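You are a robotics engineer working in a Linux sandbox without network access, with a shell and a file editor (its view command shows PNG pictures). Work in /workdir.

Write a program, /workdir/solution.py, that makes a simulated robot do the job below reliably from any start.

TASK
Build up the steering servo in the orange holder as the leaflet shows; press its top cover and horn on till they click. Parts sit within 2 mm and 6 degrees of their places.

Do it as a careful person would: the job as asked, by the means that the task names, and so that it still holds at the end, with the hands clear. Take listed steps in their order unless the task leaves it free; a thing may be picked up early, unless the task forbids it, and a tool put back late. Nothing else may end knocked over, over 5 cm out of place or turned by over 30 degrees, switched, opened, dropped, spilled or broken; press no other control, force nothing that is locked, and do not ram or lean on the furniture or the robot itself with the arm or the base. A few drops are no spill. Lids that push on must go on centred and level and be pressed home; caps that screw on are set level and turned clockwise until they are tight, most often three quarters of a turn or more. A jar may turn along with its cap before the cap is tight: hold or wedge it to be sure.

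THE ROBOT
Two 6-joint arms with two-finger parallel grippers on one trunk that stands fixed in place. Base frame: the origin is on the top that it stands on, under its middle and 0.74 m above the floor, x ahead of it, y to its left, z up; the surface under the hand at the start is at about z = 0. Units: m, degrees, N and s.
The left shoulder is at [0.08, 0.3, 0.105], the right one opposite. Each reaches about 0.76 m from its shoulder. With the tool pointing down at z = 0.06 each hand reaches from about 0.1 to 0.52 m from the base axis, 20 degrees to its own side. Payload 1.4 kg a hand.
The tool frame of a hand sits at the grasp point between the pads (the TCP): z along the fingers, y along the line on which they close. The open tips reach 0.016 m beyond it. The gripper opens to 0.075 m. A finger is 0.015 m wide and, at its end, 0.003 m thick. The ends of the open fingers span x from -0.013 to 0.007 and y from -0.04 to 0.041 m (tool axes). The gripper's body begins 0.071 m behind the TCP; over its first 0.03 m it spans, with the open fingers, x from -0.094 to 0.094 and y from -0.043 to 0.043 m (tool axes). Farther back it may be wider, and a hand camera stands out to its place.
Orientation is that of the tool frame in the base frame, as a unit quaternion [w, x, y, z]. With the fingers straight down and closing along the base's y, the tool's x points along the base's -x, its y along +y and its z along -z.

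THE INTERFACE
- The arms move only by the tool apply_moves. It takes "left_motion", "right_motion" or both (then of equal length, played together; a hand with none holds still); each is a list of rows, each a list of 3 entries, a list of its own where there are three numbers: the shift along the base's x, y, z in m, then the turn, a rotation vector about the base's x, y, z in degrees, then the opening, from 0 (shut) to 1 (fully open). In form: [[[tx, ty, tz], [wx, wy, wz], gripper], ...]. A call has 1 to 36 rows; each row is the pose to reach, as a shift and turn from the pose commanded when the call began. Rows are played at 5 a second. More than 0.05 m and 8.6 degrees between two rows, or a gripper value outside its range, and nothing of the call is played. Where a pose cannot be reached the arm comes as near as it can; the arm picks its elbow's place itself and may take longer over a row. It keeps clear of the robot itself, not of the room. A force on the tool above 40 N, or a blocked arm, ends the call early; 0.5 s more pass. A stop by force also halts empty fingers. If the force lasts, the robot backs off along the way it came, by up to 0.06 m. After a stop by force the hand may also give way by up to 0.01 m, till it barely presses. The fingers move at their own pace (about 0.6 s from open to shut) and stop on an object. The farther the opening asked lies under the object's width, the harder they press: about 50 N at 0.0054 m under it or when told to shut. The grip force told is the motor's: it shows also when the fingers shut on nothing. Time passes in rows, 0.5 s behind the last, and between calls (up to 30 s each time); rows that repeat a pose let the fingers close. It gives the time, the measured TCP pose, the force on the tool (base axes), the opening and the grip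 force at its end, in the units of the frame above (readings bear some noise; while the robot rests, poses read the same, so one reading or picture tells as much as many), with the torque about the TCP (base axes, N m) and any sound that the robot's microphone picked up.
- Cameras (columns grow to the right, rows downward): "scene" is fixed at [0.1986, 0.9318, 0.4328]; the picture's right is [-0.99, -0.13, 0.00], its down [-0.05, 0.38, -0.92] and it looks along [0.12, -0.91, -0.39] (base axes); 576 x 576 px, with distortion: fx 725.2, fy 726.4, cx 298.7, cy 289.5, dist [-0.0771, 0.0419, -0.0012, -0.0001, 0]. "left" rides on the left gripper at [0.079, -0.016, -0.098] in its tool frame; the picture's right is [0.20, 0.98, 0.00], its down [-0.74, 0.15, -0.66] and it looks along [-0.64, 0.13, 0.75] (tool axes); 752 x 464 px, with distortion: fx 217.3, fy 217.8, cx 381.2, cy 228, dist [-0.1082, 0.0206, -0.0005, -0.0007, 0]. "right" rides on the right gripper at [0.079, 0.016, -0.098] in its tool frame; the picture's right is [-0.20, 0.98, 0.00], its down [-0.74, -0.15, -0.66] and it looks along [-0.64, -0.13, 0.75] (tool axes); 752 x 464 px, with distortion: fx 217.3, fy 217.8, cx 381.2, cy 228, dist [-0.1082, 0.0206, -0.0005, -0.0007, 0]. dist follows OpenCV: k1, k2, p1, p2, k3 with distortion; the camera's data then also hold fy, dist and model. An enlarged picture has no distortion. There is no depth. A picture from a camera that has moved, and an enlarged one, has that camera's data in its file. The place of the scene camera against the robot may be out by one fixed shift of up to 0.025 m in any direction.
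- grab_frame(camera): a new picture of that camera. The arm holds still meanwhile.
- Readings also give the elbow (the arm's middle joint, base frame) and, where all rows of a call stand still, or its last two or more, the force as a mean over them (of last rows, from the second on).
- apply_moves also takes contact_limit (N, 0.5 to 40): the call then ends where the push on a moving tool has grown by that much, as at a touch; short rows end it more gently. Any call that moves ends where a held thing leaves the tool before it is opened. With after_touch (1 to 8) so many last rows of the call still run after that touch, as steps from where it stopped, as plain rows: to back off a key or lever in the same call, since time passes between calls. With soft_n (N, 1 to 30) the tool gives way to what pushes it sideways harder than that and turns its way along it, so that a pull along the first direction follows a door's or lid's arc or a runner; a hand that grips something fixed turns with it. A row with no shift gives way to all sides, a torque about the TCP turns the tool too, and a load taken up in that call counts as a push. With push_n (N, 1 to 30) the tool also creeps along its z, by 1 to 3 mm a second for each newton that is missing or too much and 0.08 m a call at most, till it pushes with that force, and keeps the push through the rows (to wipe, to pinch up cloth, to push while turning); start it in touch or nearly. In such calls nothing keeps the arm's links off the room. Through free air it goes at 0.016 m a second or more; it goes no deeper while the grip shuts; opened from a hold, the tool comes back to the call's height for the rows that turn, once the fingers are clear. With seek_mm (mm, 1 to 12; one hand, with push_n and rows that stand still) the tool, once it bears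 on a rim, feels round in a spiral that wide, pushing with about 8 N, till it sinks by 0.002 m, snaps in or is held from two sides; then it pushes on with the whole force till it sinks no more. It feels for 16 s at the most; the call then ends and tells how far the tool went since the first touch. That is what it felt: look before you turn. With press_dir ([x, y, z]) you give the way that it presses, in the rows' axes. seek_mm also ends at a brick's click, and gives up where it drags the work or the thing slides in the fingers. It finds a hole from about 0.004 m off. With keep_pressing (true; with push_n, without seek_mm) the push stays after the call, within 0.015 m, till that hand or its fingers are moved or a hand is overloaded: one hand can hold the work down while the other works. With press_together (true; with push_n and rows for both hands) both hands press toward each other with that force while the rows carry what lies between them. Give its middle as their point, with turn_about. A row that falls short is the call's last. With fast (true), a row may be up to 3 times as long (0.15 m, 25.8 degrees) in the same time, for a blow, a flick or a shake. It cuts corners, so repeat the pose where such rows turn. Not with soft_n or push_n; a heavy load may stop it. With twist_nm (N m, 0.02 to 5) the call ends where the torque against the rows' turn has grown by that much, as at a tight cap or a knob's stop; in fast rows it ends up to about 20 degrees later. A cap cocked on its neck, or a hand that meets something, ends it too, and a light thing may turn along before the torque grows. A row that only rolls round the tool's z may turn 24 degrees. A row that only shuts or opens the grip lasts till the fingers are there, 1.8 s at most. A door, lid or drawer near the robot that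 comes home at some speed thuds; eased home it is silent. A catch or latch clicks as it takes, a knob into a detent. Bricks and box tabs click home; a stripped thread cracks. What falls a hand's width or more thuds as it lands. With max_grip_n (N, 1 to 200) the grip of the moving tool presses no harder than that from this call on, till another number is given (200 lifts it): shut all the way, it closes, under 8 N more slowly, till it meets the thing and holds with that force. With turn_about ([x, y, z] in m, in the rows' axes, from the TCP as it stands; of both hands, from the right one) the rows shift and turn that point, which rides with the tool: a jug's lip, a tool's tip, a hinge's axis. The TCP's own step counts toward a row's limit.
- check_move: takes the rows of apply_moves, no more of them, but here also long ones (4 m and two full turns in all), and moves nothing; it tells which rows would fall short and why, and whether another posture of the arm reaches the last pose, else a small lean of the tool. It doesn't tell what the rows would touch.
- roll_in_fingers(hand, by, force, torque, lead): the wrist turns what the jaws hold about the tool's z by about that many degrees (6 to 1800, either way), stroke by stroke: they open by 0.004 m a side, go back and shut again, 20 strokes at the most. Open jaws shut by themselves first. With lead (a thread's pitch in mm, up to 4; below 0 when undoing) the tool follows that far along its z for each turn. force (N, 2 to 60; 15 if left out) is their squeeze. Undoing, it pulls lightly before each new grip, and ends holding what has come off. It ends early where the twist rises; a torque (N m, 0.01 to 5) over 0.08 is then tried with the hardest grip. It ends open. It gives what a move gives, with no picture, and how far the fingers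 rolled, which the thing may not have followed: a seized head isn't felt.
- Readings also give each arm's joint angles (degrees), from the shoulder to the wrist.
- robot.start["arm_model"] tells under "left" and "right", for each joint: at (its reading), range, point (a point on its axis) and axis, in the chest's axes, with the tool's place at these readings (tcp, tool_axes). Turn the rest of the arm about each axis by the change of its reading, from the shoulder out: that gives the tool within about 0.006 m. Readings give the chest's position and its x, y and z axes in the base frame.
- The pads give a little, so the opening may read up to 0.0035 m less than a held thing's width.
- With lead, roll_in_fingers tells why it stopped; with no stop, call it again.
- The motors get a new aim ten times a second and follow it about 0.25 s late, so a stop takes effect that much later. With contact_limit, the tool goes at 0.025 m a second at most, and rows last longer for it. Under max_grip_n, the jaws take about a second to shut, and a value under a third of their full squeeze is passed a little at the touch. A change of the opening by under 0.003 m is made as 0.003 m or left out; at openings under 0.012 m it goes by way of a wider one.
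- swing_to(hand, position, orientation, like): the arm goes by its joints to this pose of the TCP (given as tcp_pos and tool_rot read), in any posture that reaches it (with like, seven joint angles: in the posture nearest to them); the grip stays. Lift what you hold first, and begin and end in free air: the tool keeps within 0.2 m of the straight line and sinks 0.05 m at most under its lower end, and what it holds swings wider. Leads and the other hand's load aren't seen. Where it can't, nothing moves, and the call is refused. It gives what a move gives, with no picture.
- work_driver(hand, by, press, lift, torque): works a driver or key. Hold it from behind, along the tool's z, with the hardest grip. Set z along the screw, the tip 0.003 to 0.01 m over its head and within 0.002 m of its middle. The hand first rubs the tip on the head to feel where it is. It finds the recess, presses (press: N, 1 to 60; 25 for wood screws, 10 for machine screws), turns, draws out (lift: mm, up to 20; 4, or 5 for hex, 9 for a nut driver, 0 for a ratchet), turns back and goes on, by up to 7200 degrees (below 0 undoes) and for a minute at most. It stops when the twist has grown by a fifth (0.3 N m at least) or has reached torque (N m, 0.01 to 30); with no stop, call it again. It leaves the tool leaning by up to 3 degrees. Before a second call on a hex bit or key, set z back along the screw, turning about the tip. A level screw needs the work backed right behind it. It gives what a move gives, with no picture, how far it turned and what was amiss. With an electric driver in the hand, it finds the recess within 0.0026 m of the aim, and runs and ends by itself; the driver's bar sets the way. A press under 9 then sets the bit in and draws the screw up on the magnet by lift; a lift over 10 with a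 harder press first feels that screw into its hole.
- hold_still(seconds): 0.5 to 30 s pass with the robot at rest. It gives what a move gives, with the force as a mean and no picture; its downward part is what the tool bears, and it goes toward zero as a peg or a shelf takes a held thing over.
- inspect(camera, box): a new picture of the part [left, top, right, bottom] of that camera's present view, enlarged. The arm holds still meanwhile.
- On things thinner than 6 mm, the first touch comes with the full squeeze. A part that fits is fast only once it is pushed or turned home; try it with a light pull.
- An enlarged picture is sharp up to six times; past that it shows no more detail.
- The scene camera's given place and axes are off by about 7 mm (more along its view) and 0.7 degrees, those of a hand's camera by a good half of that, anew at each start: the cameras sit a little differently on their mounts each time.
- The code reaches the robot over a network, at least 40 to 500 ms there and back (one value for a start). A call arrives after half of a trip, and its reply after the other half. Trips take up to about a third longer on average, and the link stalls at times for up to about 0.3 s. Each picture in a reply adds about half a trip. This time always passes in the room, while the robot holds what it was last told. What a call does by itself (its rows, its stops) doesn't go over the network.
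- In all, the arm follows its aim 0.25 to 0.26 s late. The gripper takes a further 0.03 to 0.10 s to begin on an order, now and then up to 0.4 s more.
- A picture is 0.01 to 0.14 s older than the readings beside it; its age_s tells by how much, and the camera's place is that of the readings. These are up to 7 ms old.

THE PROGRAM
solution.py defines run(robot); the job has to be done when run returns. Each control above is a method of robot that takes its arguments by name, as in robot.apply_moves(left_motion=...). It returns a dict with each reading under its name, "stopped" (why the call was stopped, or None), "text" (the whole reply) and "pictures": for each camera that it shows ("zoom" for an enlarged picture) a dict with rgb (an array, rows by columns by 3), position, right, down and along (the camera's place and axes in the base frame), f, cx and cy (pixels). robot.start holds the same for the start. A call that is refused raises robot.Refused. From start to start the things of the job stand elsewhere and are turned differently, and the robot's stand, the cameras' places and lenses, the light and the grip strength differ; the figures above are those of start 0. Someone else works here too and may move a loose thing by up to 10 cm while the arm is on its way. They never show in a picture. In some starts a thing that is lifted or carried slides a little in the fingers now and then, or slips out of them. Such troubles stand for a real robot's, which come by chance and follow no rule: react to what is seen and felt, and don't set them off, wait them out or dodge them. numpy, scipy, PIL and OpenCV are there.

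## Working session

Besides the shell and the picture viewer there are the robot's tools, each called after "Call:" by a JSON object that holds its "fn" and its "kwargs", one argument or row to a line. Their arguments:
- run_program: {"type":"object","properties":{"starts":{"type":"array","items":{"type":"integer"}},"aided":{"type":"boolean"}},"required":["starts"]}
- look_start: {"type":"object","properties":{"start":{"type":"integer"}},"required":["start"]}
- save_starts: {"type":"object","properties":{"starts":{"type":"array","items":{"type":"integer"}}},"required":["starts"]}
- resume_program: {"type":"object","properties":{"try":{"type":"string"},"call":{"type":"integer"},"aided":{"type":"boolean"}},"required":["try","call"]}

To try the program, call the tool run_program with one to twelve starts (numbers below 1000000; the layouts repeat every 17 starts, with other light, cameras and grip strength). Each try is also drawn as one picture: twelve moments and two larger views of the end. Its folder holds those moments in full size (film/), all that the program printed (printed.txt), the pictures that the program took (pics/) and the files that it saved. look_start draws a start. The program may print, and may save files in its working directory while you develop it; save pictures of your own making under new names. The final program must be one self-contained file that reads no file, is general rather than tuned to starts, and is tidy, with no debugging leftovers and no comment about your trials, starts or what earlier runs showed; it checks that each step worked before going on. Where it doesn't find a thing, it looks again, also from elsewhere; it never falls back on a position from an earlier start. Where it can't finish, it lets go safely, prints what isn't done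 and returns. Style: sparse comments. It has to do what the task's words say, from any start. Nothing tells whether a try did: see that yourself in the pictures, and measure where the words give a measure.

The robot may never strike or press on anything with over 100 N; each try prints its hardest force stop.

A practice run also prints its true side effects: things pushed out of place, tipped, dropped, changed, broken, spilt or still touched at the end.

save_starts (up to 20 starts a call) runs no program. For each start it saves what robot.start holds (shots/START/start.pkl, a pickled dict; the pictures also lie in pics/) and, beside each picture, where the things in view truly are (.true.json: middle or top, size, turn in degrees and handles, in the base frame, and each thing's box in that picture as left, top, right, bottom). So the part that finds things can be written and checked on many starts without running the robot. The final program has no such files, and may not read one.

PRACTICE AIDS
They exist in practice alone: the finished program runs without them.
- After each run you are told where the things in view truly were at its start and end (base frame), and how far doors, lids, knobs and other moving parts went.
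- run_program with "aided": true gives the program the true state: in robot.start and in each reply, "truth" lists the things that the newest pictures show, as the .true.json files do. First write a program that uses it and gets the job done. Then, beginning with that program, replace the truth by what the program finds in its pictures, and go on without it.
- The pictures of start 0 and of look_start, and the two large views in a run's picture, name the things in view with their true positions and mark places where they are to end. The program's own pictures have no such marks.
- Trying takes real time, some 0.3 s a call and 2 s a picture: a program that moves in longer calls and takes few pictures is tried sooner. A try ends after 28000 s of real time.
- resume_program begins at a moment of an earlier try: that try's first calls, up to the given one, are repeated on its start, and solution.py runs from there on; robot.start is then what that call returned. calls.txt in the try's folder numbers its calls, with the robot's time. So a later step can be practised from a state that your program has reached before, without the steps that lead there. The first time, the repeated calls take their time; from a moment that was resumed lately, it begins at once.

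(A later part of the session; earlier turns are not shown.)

```bash
cd /workdir && cat src/c_arm.py src/d_parts.py
```

```text
# ---------------------------------------------------------------- the arms

DOWN = np.diag([-1.0, 1.0, -1.0])
TIP = 16.0
FULL_GAP = 75.0
WRIST_TO_TCP = np.array([44.0, 0.0, 166.3])
SHOULDER, UPPER_ARM, FOREARM, WRIST = np.array([20.0, 105.0]), 264.0, np.array([245.0, 60.0]), 74.0
JOINT_LOW = np.array([-145, -88, 2, -88, -88, -118])
JOINT_HIGH = np.array([145, 118, 175, 88, 88, 118])
FINGER_CUE = (-0.5, 3, -2)


def hand(p, yaw, lean=0):
    """A tool pose; the camera looks toward yaw, and lean swings the fingertips that way."""
    return frame(rot([0, 0, yaw]) @ rot([0, -lean, 0]) @ DOWN, p)


def finger_solids(gap):
    """Generous bounds of both fingers in the tool frame."""
    low = [(7.5, 0, 16.6), (7.5, 3.4, 16.6), (-3.5, 0, 16.6), (-3.5, 3.4, 16.6)]
    mid = [(7.5, 0, 0), (7.5, 6.5, 0), (-23, 0, 0), (-23, 6.5, 0)]
    high = [(7.5, 0, -40), (7.5, 32, -40), (-75, 0, -40), (-75, 20, -40)]
    return [(np.array(a + b) + [0, gap / 2, 0]) * [1, s, 1] for s in (-1, 1) for a, b in ((low, mid), (mid, high))]


def fingertips(gap):
    tip = np.array([(7, 0.06, 15.7), (7, 2.0, 16.35), (7, 3, 15.5), (-3.3, 0.06, 15.7), (7, 0, 0), (7, 5.77, 0), (-19, 0, 0)])
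    rest = Piece([(7, y, z) for y in (-60, 60) for z in (1, -30)])
    return [rest] + [Piece((tip + [0, gap / 2, 0]) * [1, s, 1], FINGER_CUE, f'tip{s}') for s in (-1, 1)]


class Arm:
    """One arm. Its true pose is the read one corrected by joint offsets that are learnt from pictures."""

    SPREAD = np.array([1.5, 2, 2.5, 3, 3, 2, 12, 12, 8, 1.2, 1.2, 1.0, 0.4, 0.4, 0.3])

    def __init__(self, robot, side):
        self.robot, self.side = robot, side
        start = robot.start
        self.base = np.array(start['arm_model'][side]['point'][0][:2]) * 1e3 + np.array(start['chest position'][:2]) * 1e3
        self.error, self.cov = np.zeros(15), np.diag(self.SPREAD ** 2)
        self.take(start)
        self.aim, self.seen_at, self.grip = self.read, self.read, self.gap
        self.wide = Shot(start['pictures'][side])
        self.mount = inv(self.read) @ self.wide.told
        self.calibrated = False
        self.load = None

    def take(self, reply):
        w, x, y, z = reply[self.side + '_tool_rot']
        self.read = frame(Rotation.from_quat([x, y, z, w]).as_matrix(), np.array(reply[self.side + '_tcp_pos']) * 1e3)
        self.gap = reply[self.side + '_opening'] * 1e3
        self.force = np.array(reply.get(self.side + '_mean force', reply[self.side + '_contact_force']))
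        self.reply = reply

    def joints(self, T):
        """Base azimuth, shoulder, elbow, wrist pitch, wrist swing and roll for a pose."""
        W = T[:3, 3] - T[:3, :3] @ WRIST_TO_TCP - [*self.base, 0]
        azimuth = np.degrees(np.arctan2(W[1], W[0]))
        M = rot([0, 0, -azimuth]) @ T[:3, :3] @ DOWN
        pitch, swing, roll = np.arctan2(M[0, 2], M[2, 2]), -np.arcsin(np.clip(M[1, 2], -1, 1)), np.arctan2(M[1, 0], M[1, 1])
        d = np.array([norm(W[:2]), W[2]]) + WRIST * np.array([np.sin(pitch), np.cos(pitch)]) - SHOULDER
        a, b = UPPER_ARM, norm(FOREARM)
        bend = np.arccos(np.clip((d @ d - a * a - b * b) / (2 * a * b), -1, 1))
        shoulder = np.arctan2(d[0], d[1]) - np.arctan2(b * np.sin(bend), a + b * np.cos(bend))
        elbow = bend + np.arctan2(FOREARM[1], FOREARM[0])
        return np.r_[azimuth, np.degrees([shoulder, elbow, np.pi + pitch - shoulder - elbow, swing, roll])]

    def links(self, q):
        """The frames of the elbow, the wrist and the tool at these joint angles."""
        shoulder = flat(*self.base, 0, q[0]) @ frame(rot([0, q[1], 0]), (SHOULDER[0], 0, SHOULDER[1]))
        elbow = shoulder @ frame(rot([0, q[2] - 90, 0]), (0, 0, UPPER_ARM))
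        wrist = elbow @ frame(rot([0, q[3] - 90, 0]), (FOREARM[0], 0, FOREARM[1]))
        R = rot([q[4], 0, 0]) @ rot([0, 0, q[5]]) @ DOWN
        return elbow, wrist, wrist @ frame(R, R @ WRIST_TO_TCP - [0, 0, WRIST])

    def true(self, q, error=None):
        e = self.error if error is None else error
        T = self.links(q + e[:6])[2]
        return frame(rot(e[12:]) @ T[:3, :3], T[:3, 3] + e[6:9] + e[9:12])

    def solve(self, T):
        """The joint readings at which the tool truly has this pose."""
        e = self.error
        return self.joints(frame(rot(-e[12:]) @ T[:3, :3], T[:3, 3] - e[6:9] - e[9:12])) - e[:6]

    def slack(self, T):
        """How far the joints are from their ends at this pose; below zero it is out of reach."""
        q = self.solve(T)
        return min((q - JOINT_LOW).min(), (JOINT_HIGH - q).min(), (q[2] + self.error[2] - 22) / 2)

    @property
    def pose(self):
        return self.true(self.joints(self.read))

    @property
    def camera(self):
        return self.pose @ self.mount

    def correct(self, fit, size, place, doubt):
        """Learns the arm's error from a thing seen near place, and returns the thing's best pose."""
        moved = twist(inv(self.seen_at) @ self.read)
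        keep = np.r_[np.ones(9), np.full(6, np.exp(-norm(moved[:3]) / 120 - norm(moved[3:]) / 50))]
        self.seen_at, self.error = self.read, self.error * keep
        play = np.r_[np.zeros(9), 0.6, 0.6, 0.4, 0.08, 0.08, 0.1]
        self.cov = self.cov * np.outer(keep, keep) + np.diag(self.SPREAD ** 2 * (1 - keep ** 2) + play ** 2)
        q, V = self.joints(self.read), np.diag(np.array(doubt, float) ** 2)
        ray = np.r_[fit.T[:3, 3] @ fit.T[:3, :3], 0, 0, 0]
        noise = 4 * fit.cov + np.outer(ray, ray) * (0.1 / size) ** 2 + np.diag([0.03] * 3 + [12 / size] * 3) ** 2

        def miss(e):
            return twist(inv(place) @ self.true(q, e) @ self.mount @ fit.T)

        e = self.error
        for _ in range(3):
            y = miss(e)
            H = np.array([miss(e + d) - y for d in np.eye(15) * 0.01]).T / 0.01
            S = inv(H @ self.cov @ H.T + V + noise)
            pull = S @ (y + H @ (self.error - e))
            e = self.error - self.cov @ H.T @ pull
        self.error, self.cov = e, self.cov - self.cov @ H.T @ S @ H @ self.cov
        return nudge(place, V @ pull)

    def play(self, poses, rest=1, **options):
        """Sends read-space poses as rows; false if the call was stopped."""
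        for k in range(0, len(poses), 30):
            part = poses[k:k + 30]
            rows = [[list((T[:3, 3] - self.aim[:3, 3]) / 1e3), list(rotvec(T[:3, :3] @ self.aim[:3, :3].T)),
                     float(np.clip(self.grip / FULL_GAP, 0, 1))] for T in part]
            rows += rows[-1:] * (rest if k + 30 >= len(poses) else 0)
            self.take(self.robot.apply_moves(**{self.side + '_motion': rows}, **options))
            if self.reply['stopped']:
                self.aim = self.read
                return False
            self.aim = part[-1]
        return True

    def follow(self, way, pace=30.0, **options):
        """Goes through these joint readings in even rows."""
        poses, last = [], self.joints(self.aim)
        for q in way:
            ends = [self.links(last + (q - last) * t)[2] for t in np.linspace(0, 1, 5)]
            steps = np.array([twist(inv(a) @ b) for a, b in zip(ends, ends[1:])])
            n = int(4 * max(norm(steps[:, :3], axis=1).max() / pace, norm(steps[:, 3:], axis=1).max() / 7)) + 1
            poses += [self.links(last + (q - last) * (i + 1) / n)[2] for i in range(n)]
            last = q
        return self.play(poses, **options)

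    def line(self, T, pace=10.0, **options):
        """Aims straight at a true pose."""
        A = self.true(self.joints(self.aim))
        d, w = T[:3, 3] - A[:3, 3], rotvec(T[:3, :3] @ A[:3, :3].T)
        n = int(max(norm(d) / pace, norm(w) / 6)) + 1
        way = [frame(rot(w * t) @ A[:3, :3], A[:3, 3] + d * t) for t in np.arange(1, n + 1) / n]
        return self.play([self.links(self.solve(P))[2] for P in way], **options)

    def step(self, d, turn=(0, 0, 0), **options):
        """Shifts and turns the aim, so that friction and play are taken up."""
        A = self.true(self.joints(self.aim))
        return self.line(frame(rot(turn) @ A[:3, :3], A[:3, 3] + d), **options)

    def set_gap(self, gap, **options):
        self.grip = gap
        self.play([self.aim], rest=3, **options)

    def settle(self):
        """In free air the aim lies near the reading; mends it where it was lost."""
        off = twist(inv(self.aim) @ self.read)
        lost = norm(off[:3]) > 8 or norm(off[3:]) > 2.5
        if lost:
            self.aim = self.read
        return not lost

    def dress(self, pic):
        shot = Shot(pic)
        solids = finger_solids(self.gap) + [box(50, 70, -110, -40, x=-42)]
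        if self.load:
            solids += [carry(self.load.held, P) for P in self.load.solids]
        shot.hidden = [shot.hull(inv(self.mount), P)[1] for P in solids]
        return shot

    def snap(self):
        return self.dress(self.robot.grab_frame(camera=self.side)['pictures'][self.side])

    def zoom(self, points, margin):
        """An enlarged picture of these points in the tool frame."""
        wide, C = self.wide, carry(inv(self.mount), points)
        uv = wide.project(np.eye(4), C)
        pad = margin * wide.f[0] / max(C[:, 2].mean(), 50)
        size = np.array([wide.w, wide.h])
        low, high = np.clip(uv.min(0) - pad, 0, size), np.clip(uv.max(0) + pad, 0, size)
        half = size / 2 * np.clip(((high - low) / size).max(), 1 / 6, 0.7)
        mid = np.clip((low + high) / 2, half, size - half)
        corners = [int(v) for v in np.r_[mid - half, mid + half]]
        return self.dress(self.robot.inspect(camera=self.side, box=corners)['pictures']['zoom'])

    def calibrate(self):
        """Finds where the camera truly sits, from the fingertips."""
        model = fingertips(self.gap)
        shot = self.zoom(np.r_[model[1].P[:4], model[2].P[:4]], 12)
        shot.hidden, told = [], inv(self.mount)
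        poses = slide(shot, [shifted(told, (0, 0, z)) for z in range(-16, 17, 2)], model, shot.f[0] * 0.09, 30)
        fits = [Fit(shot, T, model, (9, 9, 9, 0.6, 0.3, 0.6), (8, 5, 3, 2, 2), told) for T in poses[:4]]
        fit = max(fits, key=lambda f: f.quality)
        if len(fit.share) == 2 and min(fit.share.values()) > 0.8:
            self.mount, self.calibrated = inv(fit.T), True


# ---------------------------------------------------------------- the things on the bench

DARK, LIGHT, RED, NOT_RED, NOT_MAT = (-1, 0, 0), (1, 0, 0), (0, 1.5, -1.5), (0, -2, 0), (0.3, 3, -1.5)
FLOOR, RIM, DECK = 5.0, 23.0, 38.0
MIDDLE_PIN, OUTPUT_PIN = -1.0, 16.0
PEG_SEAT = 20.0


class Thing:
    """model: its outlines; solids: convex bounds; paint: points and their colours; marks: colour, place and size of a patch."""

    def __init__(self, name, model, solids, paint=(), marks=(), period=360):
        self.name, self.model, self.solids, self.paint, self.marks, self.period = name, model, solids, paint, marks, period
        self.points = np.concatenate(solids)
        self.planes = [np.unique(ConvexHull(P).equations.round(3), axis=0) for P in solids]
        self.pose = None

    def distance(self, P):
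        local = carry(inv(self.pose), P)
        return min((local @ E[:, :3].T + E[:, 3]).max(1).min() for E in self.planes)


class Part(Thing):
    """width, height, force: how it is gripped; seat: its x and z on the case; mouth: the z at which it meets its guide."""

    def __init__(self, *looks, width, height, force, seat, mouth, peg=None, leeway=0, period=360):
        super().__init__(*looks, period=period)
        self.width, self.height, self.force, self.seat, self.mouth = width, height, force, seat, mouth
        self.peg, self.leeway = peg, leeway
        self.held = None


def make_holder():
    body = box(38.7, 21.6, FLOOR, RIM)
    screws = [Piece(np.r_[ring(3.26, FLOOR, x, y), ring(2, FLOOR + 1.5, x, y)], DARK, 'screws')
              for x in (-55.5, 55.5) for y in (-33.2, 33.2)]
    model = [Piece(rect(38.7, 21.6, RIM), LIGHT, 'rim', either=True, hides=False, weight=0.5),
             Piece(body, (0, 1.5, 1.5), 'frame'), *screws, Piece(box(62.44, 40.09, 3.6, FLOOR, 0.8, 0.7, 0.7), NOT_MAT, 'plate')]
    paint = [(np.r_[grid(range(-36, 37, 12), (-19, 19), [21]), grid((-36, 36), (-7, 7), [21])], 'orange'),
             (np.r_[grid((-57, 57), (-24, 0, 24), [FLOOR]), grid((-45, 45), (-35, 35), [FLOOR])], 'grey')]
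    return Thing('holder', model, [body, box(62.5, 40, 0, FLOOR)], paint, [('orange', (0, 0, 18), 60)], 180)


def make_block():
    slab = box(80, 50, 2.4, 12, 1.5, 1, 1)
    pegs = [drum(12.6, 12, 47 if (x, y) == (0, -26) else 30, x, y) for x in (-52, 0, 52) for y in (-26, 26)]
    paint = [(np.r_[grid(range(-75, 76, 25), (-45, 45), [12]), grid((-75, -26, 26, 75), (-20, 0, 20), [12])], 'other'),
             (grid((-75, -26, 26, 75), (-44, 0, 44), [12]), 'grey'),
             (np.r_[grid(range(-80, 81, 40), (-62, 62), [6]), grid((-92, 92), (-40, 0, 40), [6])], 'mat')]
    marks = [('brass', (-52, -26, 24), 23), ('green', (52, 26, 23), 13)]
    return Thing('peg block', [Piece(P) for P in pegs] + [Piece(slab, NOT_MAT, 'slab')], [slab], paint, marks)


def make_leaflet():
    face = np.array([(x, y, z) for x in (-210, 210) for y, z in ((-93, 0), (58, 265))], float)
    paint = [(grid(range(-200, 201, 25), [-90], [6]), 'pale'), (grid(range(-200, 201, 25), [-104], [0]), 'mat'),
             (np.array([(x, -93 + 151 * t, 265 * t) for x in (-203, -70, 70, 203) for t in np.linspace(0.05, 0.95, 7)]), 'pale'),
             (grid((-222, 222), (-95, -75), [0]), 'mat')]
    return Thing('leaflet', [Piece(face, (1, 2, 0), 'face')], [np.r_[face, grid((-210, 210), [100], [0])]], paint)


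def make_mast():
    mast = Thing('mast', [], [drum(55, 0, 45), np.r_[ring(45, 45), ring(25, 150)], drum(25, 0, 900)])
    mast.pose = np.eye(4)
    return mast


def case_model(sunk):
    """The case's outlines, less what lies under the height sunk."""
    pins = [Piece(np.r_[drum(r, DECK, DECK + 21 - 0.8 * r, x), ring(0.8 * r, DECK + 21 - 0.35 * r, x), ring(0.4 * r, DECK + 21, x)],
                  NOT_RED, 'pins', weight=0.3, above=DECK + 7) for r, x in ((1.55, MIDDLE_PIN), (2.05, OUTPUT_PIN))]
    studs = [Piece(drum(2.6, DECK, DECK + 2.5, x, y)) for x in (-28.5, 28.5) for y in (-11, 11)]
    return [*pins, Piece(drum(3.6, DECK, DECK + 5, -15.6)), Piece(ring(7.24, DECK, -15.6), NOT_RED, 'motor'), *studs,
            Piece(box(32.95, 15.92, 12.5, DECK, 1.6, 1.6, 0.3), RED, 'body', above=sunk),
            Piece(box(32.95, 15.92, 0, 12.5, 1.6, 0.3, 1.6), (-0.5, 0, -1), 'foot', above=sunk)]


def make_case():
    paint = [(grid((-29, -6, 8, 29), (-12, 12), [DECK]), 'red'), (grid((-25, 0, 25), [0], [15]), 'other'),
             (np.r_[grid((-42, 42), (-10, 10), [20]), grid((-20, 20), (-27, 27), [20])], 'mat')]
    return Part('case', case_model(-1), [box(33, 16, 0, DECK), box(10.5, 2, DECK, 59.5, x=8)], paint, [('red', (0, 0, 28), 62)],
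                width=32, height=27, force=40, seat=(0, 0), mouth=RIM - FLOOR)


def make_cover():
    rings = [Piece(ring(r, 29, OUTPUT_PIN), cue, 'ring', hides=False) for r, cue in ((4.63, DARK), (8.95, NOT_RED), (13.07, (0, 2, 0)))]
    tabs = [Piece(box(5, 13, 2, 9, x=x)) for x in (-37.5, 37.5)]
    model = [*rings, *tabs, Piece(box(33, 15.92, 0, 29, 4, 2.33), (-0.3, 4, -3), 'body')]
    paint = [(ring(11, 29, OUTPUT_PIN, n=10), 'red'), (grid((-29, -15, 0), (-12, 12), [27]), 'dark'), (grid((-25, 0), [0], [8]), 'other')]
    return Part('top cover', model, [box(33, 16, 0, 29), box(42, 12, 4, 7)], paint, [('red', (OUTPUT_PIN, 0, 29), 22)],
                width=32, height=15, force=45, seat=(0, DECK), mouth=DECK + 40.5)


def make_gear(name, colour, cogs, radius, thick, tall, bore, hub, **fitting):
    model = [Piece(ring(bore, tall), DARK, 'bore', hides=False), Piece(drum(hub, thick, tall)),
             Piece(teeth(cogs, radius + 0.5, thick), LIGHT, 'teeth', either=True, hides=False, loop=True)]
    paint = [(ring(8, thick, n=10), colour), (ring(18, 0, n=10), 'mat')]
    return Part(name, model, [drum(radius + 1.1, 0, thick), drum(hub, thick, tall)], paint, [(colour, (0, 0, thick), 23)],
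                width=2 * radius, height=thick / 2, force=20, mouth=DECK + 21, leeway=15, period=360 / cogs, **fitting)


def make_parts():
    """All parts, in the leaflet's order."""
    bearing = [Piece(ring(5.27, 5), (0, 2, 2), 'inner', hides=False), Piece(ring(6.79, 5), (0, -2, -2), 'outer', hides=False),
               Piece(drum(8, 0, 5), LIGHT, 'race', either=True, weight=0.5)]
    seal = [Piece(ring(4.2, 4), (0, 2, 0), 'bore', hides=False, weight=0.3), Piece(drum(8, 1.2, 2.5), NOT_RED, 'rim')]
    horn = [Piece(ring(3.75, 11), DARK, 'bore', hides=False),
            *[Piece(ring(1.22, 11, x, y, 16), DARK, 'holes', hides=False) for x, y, _ in ring(10.58, 0, n=8)],
            Piece(drum(14, 6.15, 11), (0, -1, -1.5), 'disc')]
    around = (ring(20, 0, n=10), 'mat')
    shaft = dict(mouth=DECK + 40.5, leeway=180)
    return [
        make_case(),
        make_gear('white gear', 'pale', 39, 11, 4, 9, 1.72, 5.6, peg=(52, -26), seat=(MIDDLE_PIN, DECK)),
        make_gear('brass gear', 'brass', 41, 11.5, 4, 9.2, 2.17, 5.6, peg=(-52, -26), seat=(OUTPUT_PIN, DECK + 4.5)),
        make_gear('black gear', 'dark', 41, 11.5, 4, 10.1, 1.68, 6.1, peg=(-52, 26), seat=(MIDDLE_PIN, DECK + 9)),
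        make_gear('output gear', 'grey', 39, 11, 5, 27, 1.08, 5.2, peg=(0, -26), seat=(OUTPUT_PIN, DECK + 13.5)),
        Part('ball bearing', bearing, [drum(8, 0, 5)], [(ring(6, 4, n=8), 'other'), around], [('other', (0, 0, 4), 17)],
             width=16, height=2.5, force=20, peg=(0, 26), seat=(OUTPUT_PIN, DECK + 20.5), period=0, **shaft),
        make_cover(),
        Part('dust seal', seal, [drum(8, 0, 4)], [(ring(6, 3, n=8), 'green'), around], [('green', (0, 0, 3), 13)],
             width=16, height=2.5, force=8, peg=(52, 26), seat=(OUTPUT_PIN, DECK + 29), period=0, **shaft),
        Part('horn', horn, [drum(14, 6, 11), drum(7, 0, 6)], [(ring(7, 11, n=8), 'blue'), around], [('blue', (0, 0, 9), 28)],
             width=28, height=8, force=40, seat=(OUTPUT_PIN, DECK + 33), period=45, **shaft)]


class View:
    """A wide picture from a hand."""

    def __init__(self, arm):
        self.arm, self.q, self.shot = arm, arm.joints(arm.read), arm.snap()
        self.colours = self.shot.colours()

    @property
    def camera(self):
        return self.arm.true(self.q) @ self.arm.mount

    def patches(self, thing):
        """Spots where a patch of the right colour and size lies, each with the patch's place on the thing."""
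        camera = self.camera
        for colour, mark, size in thing.marks:
            _, _, stats, middles = cv2.connectedComponentsWithStats(np.uint8(self.colours[colour] > 0.9))
            for area, uv in zip(stats[1:, cv2.CC_STAT_AREA], middles[1:]):
                if area >= 8:
                    p, across, down = self.shot.ground(camera, uv + [[0, 0], [1, 0], [0, 1]], mark[2])
                    slant = (camera[2, 3] - p[2]) / norm(camera[:3, 3] - p)
                    if slant > 0.35 and 0.45 < np.sqrt(area * norm(np.cross(across - p, down - p)) * slant ** 0.5) / size < 1.35:
                        yield p, np.array(mark, float)

    def guesses(self, thing):
        """Likely poses of a thing, the best first."""
        near, yaws = grid(range(-12, 13, 3), range(-12, 13, 3), [0]), np.arange(0, thing.period if thing.period > 90 else 1, 4)
        found = [agreement([self], thing, p + near, yaws, mark) for p, mark in self.patches(thing)]
        return [T for score, T in sorted(found, key=lambda f: -f[0]) if score > 0.72]


def agreement(views, thing, spots, yaws, mark=(0, 0, 0)):
    """The pose, of all these spots and yaws, at which the thing's colours agree best with the views."""
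    turns, score = np.array([rot([0, 0, a]).T for a in yaws]), 0
    for view, (P, colour) in itertools.product(views, thing.paint):
        uv = view.shot.project(inv(view.camera), spots[:, None, None] + (P - mark) @ turns)
        score += sample(view.colours[colour], uv).mean(-1) / len(thing.paint) / len(views)
    i, j = np.unravel_index(cv2.blur(score, (3, 1)).argmax(), score.shape)
    return score[i, j], flat(*spots[i], yaws[j]) @ frame(None, -np.array(mark))
```

```bash
cd /workdir && cat src/e_bench.py src/f_job.py
```

```text
# ---------------------------------------------------------------- finding things and getting about

CRUISE = 135.0
FIXED, LOOSE = (0.02, 0.02, 0.02, 0.01, 0.01, 0.01), (60, 60, 0.4, 0.2, 0.2, 30)


def hand_points(gap):
    """Points on the outside of a hand, in the tool frame."""
    z = np.r_[np.arange(TIP, 0, -4), np.arange(0, -41, -8)]
    far, thick = -3.3 - 1.25 * (TIP - z), np.interp(-z, (-TIP, 0, 40), (3, 6, 30))
    finger = np.concatenate([np.c_[7 + (far - 7) * t, gap / 2 + thick * u, z] for t in (0, 0.5, 1) for u in (0, 1 - t / 2)])
    return np.r_[finger, finger * [1, -1, 1], grid((-80, -35, 10), (-66, -22, 22, 66), (-45, -70)),
                 grid((-94, -47, 0, 47, 94), (-43, 0, 43), (-71, -101)), grid((60, 105), (-35, 0, 35), (-100, -135)),
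                 ring(45, -130, -44, n=8), ring(45, -200, -44, n=8)]


class Bench:
    """What is known of the bench, and how the arms look at it and move over it."""

    def __init__(self, robot):
        self.robot = robot
        self.arms = [Arm(robot, side) for side in ('left', 'right')]
        self.holder, self.block, self.leaflet, self.mast = make_holder(), make_block(), make_leaflet(), make_mast()
        self.parts = make_parts()
        self.case, self.fitted = self.parts[0], []

    def perch(self, arm, azimuth):
        return hand(carry(flat(*arm.base, 0, azimuth), (180, 0, 175)), azimuth, 10)

    def outward(self, arm):
        return 1 if arm.side == 'left' else -1

    def park(self, arm):
        T = self.perch(arm, 15 * self.outward(arm))
        if norm(T[:3, 3] - arm.pose[:3, 3]) > 20:
            self.travel(arm, T)

    def clearance(self, arm, q, gap, spare=()):
        """The least distance from the arm at these joint readings to anything but the spared things."""
        elbow, wrist, _ = arm.links(q)
        P = carry(arm.true(q), hand_points(gap))
        forearm = np.linspace(elbow[:3, 3], wrist[:3, 3], 6)
        gaps = []
        for thing in [self.holder, self.block, self.leaflet, self.mast] + self.parts:
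            if thing.pose is not None and thing not in spare and thing is not arm.load:
                tall = thing in (self.leaflet, self.mast)
                gaps.append(min(thing.distance(P) - 6, thing.distance(forearm) - 45) if tall else thing.distance(P))
        for other in self.arms:
            if other is not arm:
                Q = carry(other.pose, hand_points(other.gap)[-60:])
                gaps.append(norm(P[-60:, None] - Q, axis=2).min() - 45)
        return min(gaps)

    def travel(self, arm, T):
        """Goes up, over and down to a pose, by a way that is free."""
        if arm.pose[2, 3] < CRUISE - 25:
            self.rise(arm)
        start, end = arm.joints(arm.aim), arm.solve(T)
        tucked = [np.r_[q[0], arm.solve(self.perch(arm, q[0]))[1:4], 0, q[5]] for q in (start, end)]
        ways = [[end], [np.r_[end[0], start[1:]], end], [np.r_[start[0], end[1:]], end], [*tucked, end]]

        def room(way):
            qs = np.concatenate([np.linspace(a, b, 9)[1:] for a, b in zip([start] + way, way)])
            return min(min(self.clearance(arm, q, arm.gap), arm.true(q)[2, 3] - 95, 20) for q in qs)

        if not arm.follow(max(ways, key=room)) or not arm.settle():
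            raise Trouble(f'the {arm.side} arm did not get through')

    def rise(self, arm):
        T = arm.pose
        arm.line(raised(T, max(CRUISE - T[2, 3], 0)), pace=20)

    def views(self):
        """Wide pictures over the whole bench, from one arm after the other."""
        for arm in self.arms:
            if arm.load:
                continue
            self.take_turn(arm)
            for azimuth in (-10, -35, -60, -85, 25):
                self.travel(arm, self.perch(arm, azimuth * self.outward(arm)))
                if not arm.calibrated:
                    arm.calibrate()
                yield View(arm)

    def sight(self, arm, thing, guess=None, reach=8.0, turns=(0,), doubt=LOOSE):
        """Looks closely for a thing near a pose; a good fit places the thing and corrects the arm."""
        guess = thing.pose if guess is None else guess
        shot = arm.zoom(carry(inv(arm.pose) @ guess, thing.points), reach + 3)
        if thing is self.holder:
            shot.hidden += [shot.hull(inv(arm.camera) @ part.pose, P)[1] for part in self.fitted for P in part.solids]
        slant = 0.3 + 3 * np.sqrt(np.trace(arm.cov[:6, :6]) / np.sum(Arm.SPREAD[:6] ** 2))
        fit = match(shot, inv(arm.camera) @ guess, thing.model, reach, turns, slant)
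        self.shot, self.fit = shot, fit
        if fit.quality < 0.55 or fit.count < 25 or tilt(arm.camera @ fit.T) > 2 + 2 * slant:
            return False
        place = guess if doubt is FIXED else level(arm.camera @ fit.T, guess[2, 3])
        thing.pose = level(arm.correct(fit, np.ptp(thing.points, axis=0).max(), place, doubt), guess[2, 3])
        return True

    def spot(self, view, thing):
        """Looks closely at what could be the thing in a wide picture."""
        for guess in view.guesses(thing)[:3]:
            ray = np.linspace(view.camera[:3, 3], guess[:3, 3], 60)
            if self.leaflet.pose is None or self.leaflet.distance(ray) > 0:
                turns = np.arange(-8, 9, 4) if thing in (self.holder, self.block) else np.arange(0, max(thing.period, 1), 9)
                if self.sight(view.arm, thing, guess, 20, turns):
                    return True
        return False

    def search(self, things, views):
        missing = list(things)
        for view in views:
            missing = [thing for thing in missing if not self.spot(view, thing)]
            if not missing:
                return
        raise Trouble('cannot find the ' + ', the '.join(thing.name for thing in missing))

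    def survey(self):
        for arm in self.arms:
            arm.grip = FULL_GAP
            arm.follow([arm.solve(self.perch(arm, arm.joints(arm.read)[0]))])
        seen = []
        for view in self.views():
            seen.append(view)
            for thing in (self.holder, self.block):
                if thing.pose is None:
                    self.spot(view, thing)
            if len(seen) >= 5 and self.holder.pose is not None:
                break
        self.seen = seen
        _, T = agreement(seen, self.leaflet, grid(range(250, 851, 15), range(-510, 511, 15), [0]), np.arange(-180, 1, 5))
        _, self.leaflet.pose = agreement(seen, self.leaflet, T[:3, 3] + grid(range(-30, 31, 3), range(-30, 31, 3), [0]),
                                         heading(T) + np.arange(-8, 9))
        self.search([t for t in [self.holder, self.block] + self.parts if t.pose is None and not getattr(t, 'peg', None)],
                    self.views())
        self.read_holder()

    def read_holder(self):
        """Turns the holder's x toward OUTPUT: its lettering is then on the side of -y."""
        arm = min(self.arms, key=lambda a: norm(a.base - self.holder.pose[:2, 3]))
        self.take_turn(arm)
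        out = self.holder.pose[:2, 3] - arm.base
        for roll in (60, -60, 90, -90, 0):
            T = hand(self.holder.pose[:3, 3] + [0, 0, CRUISE - 20], np.degrees(np.arctan2(out[1], out[0])) + roll)
            if self.comfort(arm, T, arm.gap) < 0:
                continue
            self.travel(arm, T)
            if self.sight(arm, self.holder, reach=25):
                ink = [self.ink(side) for side in (-1, 1)]
                print('ink', ink)
                if max(ink) > 0.06 and min(ink) < max(ink) / 3:
                    self.holder.pose = self.holder.pose @ flat(0, 0, 0, 0 if ink[0] > ink[1] else 180)
                    return
        raise Trouble('cannot read the holder')

    def ink(self, side):
        uv = self.shot.project(self.fit.T, grid(np.arange(-35, 35, 0.25), side * np.arange(27, 35, 0.25), [FLOOR]))
        strip = sample(self.shot.ch, uv.reshape(280, -1, 2))[..., 0]
        marks = cv2.morphologyEx(strip, cv2.MORPH_BLACKHAT, np.ones((9, 9))) > 0.15
        return np.mean(marks.ravel() & self.shot.shows(uv))

    def take_turn(self, arm):
        """Gets the other arm out of the way."""
        for other in self.arms:
            if other is not arm:
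                self.park(other)

    def comfort(self, arm, T, gap, spare=()):
        """The least margin, of the joints and to other things, at a pose and on the way up from it."""
        poses = [raised(T, h) for h in np.linspace(0, max(CRUISE - T[2, 3], 0), 3)]
        slack = min(arm.slack(P) for P in poses) - 3
        return slack if slack < 0 else min(slack, *(self.clearance(arm, arm.solve(P), gap, spare) for P in poses))


# ---------------------------------------------------------------- the job

PAD = np.array([2.0, 0.0, 13.0])


class Job(Bench):

    def grasp(self, part, pose, yaw, lean):
        """The tool pose that holds a part standing at this pose."""
        T = hand(carry(pose, (0, 0, part.height)), yaw, lean)
        return T @ frame(None, -PAD)

    def seat(self, part):
        if part is self.case:
            return raised(self.holder.pose, FLOOR)
        return self.case.pose @ flat(part.seat[0], 0, part.seat[1])

    def plan(self, part):
        """The arm, the lean and the hand's yaws for taking and for fitting a part."""
        options, seat, axis = [], self.seat(part), heading(self.holder.pose)
        for arm, lean in itertools.product(self.arms, (0, 10, 20, 30, 38)):
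            def rate(pose, yaw, spare):
                return min(self.comfort(arm, self.grasp(part, pose, yaw, lean), part.width + 16, spare), 12)

            built = [part, self.holder] + self.fitted
            if part.leeway == 0:
                pairs = [(heading(part.pose) + a, axis + a) for a in (0, 180)]
                rated = [(min(rate(part.pose, a, [part]), rate(seat, b, built)), a, b) for a, b in pairs]
            else:
                out = part.pose[:2, 3] - arm.base
                takes = np.degrees(np.arctan2(out[1], out[0])) + np.arange(-105, 106, 15)
                take = max((rate(part.pose, a, [part]) - abs(i - 7) * 0.1, a) for i, a in enumerate(takes))
                turns = [a for a in range(-180, 180, 15) if abs(wrap(a, 180)) <= part.leeway]
                if part.period == 45:
                    turns = np.arange(-180, 180, 45) + wrap(take[1] - heading(part.pose), 45)
                put = max((rate(seat, axis + a, built) - abs(wrap(a, 180)) * 0.02 - 0.5 * (abs(a) > 90), axis + a) for a in turns)
                rated = [(min(take[0], put[0]) + 0.1 * (take[0] + put[0]), take[1], put[1])]
            options += [(r - lean * 0.12 - (arm is not self.arms[0]), arm, lean, a, b) for r, a, b in rated]
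        best = max(options, key=lambda o: o[0])
        print('plan', part.name, round(best[0], 1), best[1].side, np.array(best[2:]))
        return best[1:]

    def over(self, T):
        return raised(T, max(CRUISE - T[2, 3], 0))

    def glide(self, arm, T, **options):
        """Moves the tool to a pose by what is missing."""
        now = arm.pose
        return arm.step(T[:3, 3] - now[:3, 3], rotvec(T[:3, :3] @ now[:3, :3].T), **options)

    def take(self, part):
        if part.peg:
            part.pose = self.block.pose @ flat(*part.peg, PEG_SEAT)
        arm, lean, yaw, put = self.plan(part)
        self.take_turn(arm)
        arm.grip = part.width + 16
        self.travel(arm, self.over(self.grasp(part, part.pose, yaw, lean)))
        before = heading(part.pose)
        if part.peg:
            if not self.sight(arm, self.block, reach=25, turns=(-3, 0, 3)):
                raise Trouble('the peg block is not where it was')
            part.pose = self.block.pose @ flat(*part.peg, PEG_SEAT)
        elif not self.sight(arm, part, reach=25, turns=(-6, 0, 6)):
            raise Trouble(f'the {part.name} is not where it was')
        arm.line(raised(self.grasp(part, part.pose, yaw, lean), 22), pace=20)
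        for height in (0, 0, 0, 0):
            if not self.sight(arm, part, reach=4, doubt=(3, 3, 0.2, 0.1, 0.1, 5)):
                raise Trouble(f'the {part.name} is not where it was')
            if not part.leeway:
                yaw += wrap(heading(part.pose) - yaw, 180)
            goal = self.grasp(part, part.pose, yaw, lean)
            miss = twist(inv(goal) @ arm.pose)
            print('  miss', miss)
            if (np.abs(miss[:3]) < (1.5, 0.8, 0.9)).all():
                break
            self.glide(arm, goal)
        stood = inv(arm.pose) @ part.pose
        arm.set_gap(0, max_grip_n=part.force)
        print('  gap', arm.gap, arm.reply[arm.side + '_finger_force'])
        part.held, arm.load = shifted(stood, (0, -stood[1, 3], 0)), part
        arm.step((0, 0, 12), pace=4)
        self.rise(arm)
        return arm, put

    def check_load(self, arm):
        """Sees how the part sits in the fingers."""
        part, arm.load = arm.load, None
        shot = arm.zoom(carry(part.held, part.points), 4)
        arm.load = part
        fit = match(shot, inv(arm.mount) @ part.held, part.model, 3, slant=3)
        print('  load f%03d' % NPIC[0], round(fit.quality, 2), fit.count, twist(inv(part.held) @ arm.mount @ fit.T), (arm.mount @ fit.T)[:3, 3], shares(fit), arm.gap)
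        if fit.quality < 0.5:
            raise Trouble(f'the {part.name} is not in the fingers')
        part.held = arm.mount @ fit.T

    def stance(self, arm, height):
        """The tool pose that holds the load upright over its seat."""
        part, seat = arm.load, self.seat(arm.load)
        if part.leeway:
            seat = seat @ flat(0, 0, 0, heading(inv(seat) @ arm.pose @ part.held))
        return raised(seat, height) @ inv(part.held)

    def place(self, arm, yaw):
        part = arm.load
        self.check_load(arm)
        turn = yaw - heading(arm.pose @ DOWN4)
        goal = level(self.seat(part), self.seat(part)[2, 3]) @ flat(0, 0, 0, 0)
        if part.leeway:
            goal = flat(*goal[:3, 3], heading(arm.pose @ part.held) + turn)
        self.travel(arm, self.over(goal @ inv(part.held)))
        self.check_load(arm)
        self.sight(arm, self.holder, reach=20, doubt=FIXED)
        mouth = part.mouth - part.seat[1]
        arm.line(self.stance(arm, mouth + 8), pace=15)
        aim = mouth + 2
        for _ in range(25):
            self.sight(arm, self.holder, reach=4, doubt=FIXED)
            at = twist(inv(self.seat(part)) @ self.stance(arm, 0) @ part.held)
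            now = inv(self.stance(arm, 0) @ part.held) @ arm.pose @ part.held
            miss, load = twist(now), arm.read[2, 3] - arm.aim[2, 3]
            print('  at', miss, 'mouth', mouth, 'load', round(load, 1), arm.force)
            if load > 3.5 or miss[2] < 0.5:
                break
            if norm(miss[:2]) < 0.35 or miss[2] < mouth - 1.5:
                aim = max(min(aim, miss[2]) - (3.5 if miss[2] > mouth - 1.5 else 6), -1)
            self.glide(arm, self.stance(arm, aim), pace=2)
        self.check_load(arm)
        arm.step((0, 0, max(load - 1, 0)))
        arm.set_gap(part.width + 7)
        part.pose, arm.load = self.seat(part), None
        arm.step((0, 0, 25), pace=8)
        if part is self.case:
            part.model = case_model(RIM - FLOOR + 1)
        self.sight(arm, self.holder, reach=4, doubt=FIXED)
        shot = arm.zoom(carry(inv(arm.pose) @ part.pose, part.points), 8)
        fit = match(shot, inv(arm.camera) @ part.pose, part.model, 6, np.arange(0, part.period, 2) if part.peg and part.period else (0,), 0.5)
        print('  set f%03d' % NPIC[0], round(fit.quality, 2), twist(inv(part.pose) @ arm.camera @ fit.T), shares(fit))
        if part is self.case:
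            part.pose = level(arm.camera @ fit.T, FLOOR)
        self.fitted.append(part)


DOWN4 = frame(DOWN)


def run(robot):
    job = Job(robot)
    job.survey()
    for part in job.parts:
        print('==', part.name)
        job.place(*job.take(part))
    job.park(job.arms[0])
```

```bash
cd /workdir && cat x/trace.py v.py dev.py util.py build.py tr.py
```

```text
import pickle,time
from PIL import Image
np.set_printoptions(precision=2,suppress=True,linewidth=170)
LOG=[]
def show(shot,T,model,name):
    im=(255*(shot.rgb/255.)**.7).astype(np.uint8).copy()
    for o in seek_edges(shot,T,model,3):
        for uv,off,w in zip(o['uv'],o['off'],o['w']):
            cv2.circle(im,tuple(np.round(uv*16).astype(int).tolist()),12,(0,255,255) if abs(off)<1.5 and w>.1 else (255,0,255),-1,cv2.LINE_AA,4)
    for p in shot.hidden: cv2.polylines(im,[np.int32(np.clip(p,-5e3,5e3))],True,(255,255,0))
    Image.fromarray(im).save(name+'.jpg',quality=88)
def xyz(T): return f'({T[0,3]:.1f},{T[1,3]:.1f},{T[2,3]:.1f} yaw {heading(T):.1f} tilt {tilt(T):.1f})'
NPIC=[0]
_match=match
def match(shot,T,model,*a,**k):
    f=_match(shot,T,model,*a,**k);NPIC[0]+=1
    show(shot,f.T,model,'f%03d'%NPIC[0])
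    ok,jpg=cv2.imencode('.png',shot.rgb);d=dict(shot.__dict__);d.pop('ch');d['rgb']=None
    pickle.dump(dict(shot=d,png=jpg,T=T,a=a,k=k,fit=f.T,model=[p.__dict__ for p in model]),open('f%03d.pkl'%NPIC[0],'wb'))
    return f
def shares(f): return ' '.join(f'{k}:{v:.2f}' for k,v in sorted(f.share.items()))
_sight=Bench.sight
def sight(self,arm,thing,*a,**k):
    before=arm.pose;cam=arm.camera
    ok=_sight(self,arm,thing,*a,**k);f=self.fit;d=twist(inv(before)@arm.pose)
    print(f'  f{NPIC[0]:03d} {arm.side[0]} {thing.name} {"ok" if ok else "NO"} q={f.quality:.2f} n={f.count} {xyz(cam@f.T)} fix {norm(d[:3]):.1f}/{norm(d[3:]):.1f} [{shares(f)}]')
    return ok
Bench.sight=sight
from dev import *
import sys
P=[];o={}
for a in sys.argv[1:]:
    if '=' in a: k,v=a.split('=');o[k]=eval(v)
    elif '_' in a: run=a
    else: P.append(f'runs/{run}/f{int(a):03d}.pkl')
fits(P,**o)
from lib import *
from util import *
import json,glob,pickle
np.set_printoptions(precision=2,suppress=True,linewidth=170)
def loadpic(path):
    d=json.load(open(path[:-4]+'.json'));d['rgb']=np.array(Image.open(path).convert('RGB'));return d
def draw(shot,T,model,crop=True,S=1,im=None,gamma=.7):
    if im is None:
        im=(255*(shot.rgb/255.)**gamma).astype(np.uint8)
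        im=cv2.resize(im,None,fx=S,fy=S,interpolation=cv2.INTER_CUBIC)
    outs=seek_edges(shot,T,model,3)
    for o in outs:
        for uv,off,w in zip(o['uv'],o['off'],o['w']):
            c=(0,255,255) if abs(off)<1.5 and w>.1 else (255,0,255)
            cv2.circle(im,tuple(np.round(((uv+.5)*S-.5)*16).astype(int).tolist()),12,c,-1,cv2.LINE_AA,4)
    for p in shot.hidden: cv2.polylines(im,[np.int32(np.clip(p*S,-5e3,5e3))],True,(255,255,0))
    if crop and outs:
        uv=np.concatenate([o['uv'] for o in outs])*S;a=np.maximum(uv.min(0)-15*S,0).astype(int);b=(uv.max(0)+15*S).astype(int)
        im=im[a[1]:b[1],a[0]:b[0]]
    return im
def fitsize(im,n):
    s=n/max(im.shape[:2]);return cv2.resize(im,None,fx=s,fy=s,interpolation=cv2.INTER_AREA if s<1 else cv2.INTER_CUBIC)
def label(im,t):
    im=np.ascontiguousarray(im);cv2.putText(im,t,(3,14),0,.45,(255,255,255),1,cv2.LINE_AA);return im
from scipy.spatial import cKDTree
def bundle(views,mk,dims,free,reaches=(6,4,3,2,2),sig=3,ps=(3,3,3,3,3,3)):
    dims=dict(dims);d0=np.array([dims[k] for k in free]);Ts=[T for s,T in views];T0=list(Ts)
    for reach in reaches:
        n=len(free);Js=[];offs=[];ws=[];names=[]
        M=mk(dims);Ms=[mk({**dims,k:dims[k]+.01}) for k in free]
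        for v,(s,_) in enumerate(views):
            T=Ts[v]
            for o in seek_edges(s,T,M,reach):
                k=M.index(o['piece']);P=M[k].P
                if M[k].loop: idx=cKDTree((P+np.roll(P,-1,0))/2).query(o['X'])[1];a,b,t=idx,(idx+1)%len(P),.5
                else:
                    i,_=s.hull(T,P);A=P[i];E=np.roll(A,-1,0)-A
                    tt=np.clip(((o['X'][:,None]-A)*E).sum(2)/((E*E).sum(1)+1e-12),0,1);j=norm(A+E*tt[...,None]-o['X'][:,None],axis=2).argmin(1)
                    a,b,t=i[j],np.roll(i,-1)[j],tt[np.arange(len(j)),j][:,None]
                J=np.zeros((len(o['X']),n+6*len(views)))
                for i,m in enumerate(Ms):
                    D=m[k].P-P;J[:,i]=((s.project(T,o['X']+D[a]*(1-t)+D[b]*t)-o['uv'])*o['N']).sum(1)/.01
                for i,d in enumerate(np.eye(6)*.01): J[:,n+6*v+i]=((s.project(nudge(T,d),o['X'])-o['uv'])*o['N']).sum(1)/.01
                Js.append(J);offs.append(o['off']);ws.append(o['w']);names+= [o['piece'].name or str(k)]*len(J)
        J=np.concatenate(Js);off=np.concatenate(offs);w0=np.concatenate(ws);x=np.zeros(J.shape[1]);names=np.array(names)
        pr=np.r_[np.full(n,1/sig**2),np.tile(np.array(ps,float)**-2,len(views))];e=np.r_[np.array([dims[k] for k in free])-d0,np.concatenate([twist(inv(a)@b) for a,b in zip(T0,Ts)])]
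        for c in np.geomspace(reach,max(reach/4,.6),8):
            w=w0/(1+((off-J@x)/c)**2)**2/c**2;H=J.T@(J*w[:,None])+np.diag(pr);x=np.linalg.solve(H,J.T@(w*off)-pr*e)
        for i,k in enumerate(free): dims[k]+=x[i]
        Ts=[nudge(T,x[n+6*v:n+6*v+6]) for v,T in enumerate(Ts)]
    sd=np.sqrt(np.diag(np.linalg.inv(H)))
    print(' '.join(f'{k}={dims[k]:.2f}({sd[i]:.2f})' for i,k in enumerate(free)))
    r=off-J@x
    print(' '.join(f'{k}:{np.mean((abs(r[names==k])<1.2)&(w0[names==k]>.1)):.2f}/{np.median(abs(r[names==k])):.2f}' for k in np.unique(names)))
    return dims,Ts
def loadfit(path):
    d=pickle.load(open(path,'rb'));s=Shot.__new__(Shot);s.__dict__.update(d['shot']);s.rgb=cv2.imdecode(d['png'],1)
    r, g, b = cv2.split(cv2.GaussianBlur(s.rgb.astype(np.float32), (0, 0), 0.7));t = r + g + b + 30
    s.ch = np.dstack([np.log(t), (r - g) / t, (g - b) / t]);d['shot']=s
    M=[]
    for m in d['model']:
        p=Piece.__new__(Piece);p.__dict__.update(m);M.append(p)
    d['model']=M
    return d
def fits(paths,name='a',cols=3,n=450,gamma=.6,S=2):
    ims=[]
    for p in paths:
        d=loadfit(p);ims.append(label(fitsize(draw(d['shot'],d['fit'],d['model'],S=S,gamma=gamma),n),p.split('/')[1][4:]+' '+p[-8:-4]))
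    sheet(ims,name,cols,1)
import numpy as np, pickle, cv2
from PIL import Image
def sheet(ims,name,cols=2,gamma=0.7,scale=1):
    h=max(i.shape[0] for i in ims);w=max(i.shape[1] for i in ims)
    rows=(len(ims)+cols-1)//cols
    W=np.zeros((rows*h,cols*w,3),np.uint8)
    for j,i in enumerate(ims):
        if i.ndim==2: i=np.dstack([i]*3)
        W[j//cols*h:j//cols*h+i.shape[0],j%cols*w:j%cols*w+i.shape[1]]=(255*(i/255.)**gamma)
    if scale!=1: W=cv2.resize(W,None,fx=scale,fy=scale,interpolation=cv2.INTER_AREA if scale<1 else cv2.INTER_CUBIC)
    Image.fromarray(W).save('/workdir/pics/'+name+'.png')
import sys,glob
parts=sorted(glob.glob('/workdir/src/*.py'))
src=''.join(open(p).read() for p in parts)
open('/workdir/lib.py','w').write(src)
if len(sys.argv)>1:
    for a in sys.argv[1:]:
        if a!='final': src+='\n\n'+(open(a).read() if a.endswith('.py') else a)+'\n'
    open('/workdir/solution.py','w').write(src.rstrip('\n')+'\n')
import json,pickle
for s in range(17):
    T={}
    for c in ['scene','left','right']:
        for t in json.load(open(f'shots/{s}/pics/000_{c}.true.json'))['things']:
            T[(t['name'],tuple(t['centre']))]=t
    d=pickle.load(open(f'shots/{s}/start.pkl','rb'))
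    print('==',s,d['left_tcp_pos'],d['right_tcp_pos'],d['pictures']['scene']['position'],d['arm_model']['left']['point'][0])
    print('   '+'; '.join(f"{t['name']} {t['centre'][0]:.3f},{t['centre'][1]:.3f} {t['yaw']:.0f}" for t in T.values() if 'gear' not in t['name'] and t['name'] not in('dust seal','ball bearing')))
```

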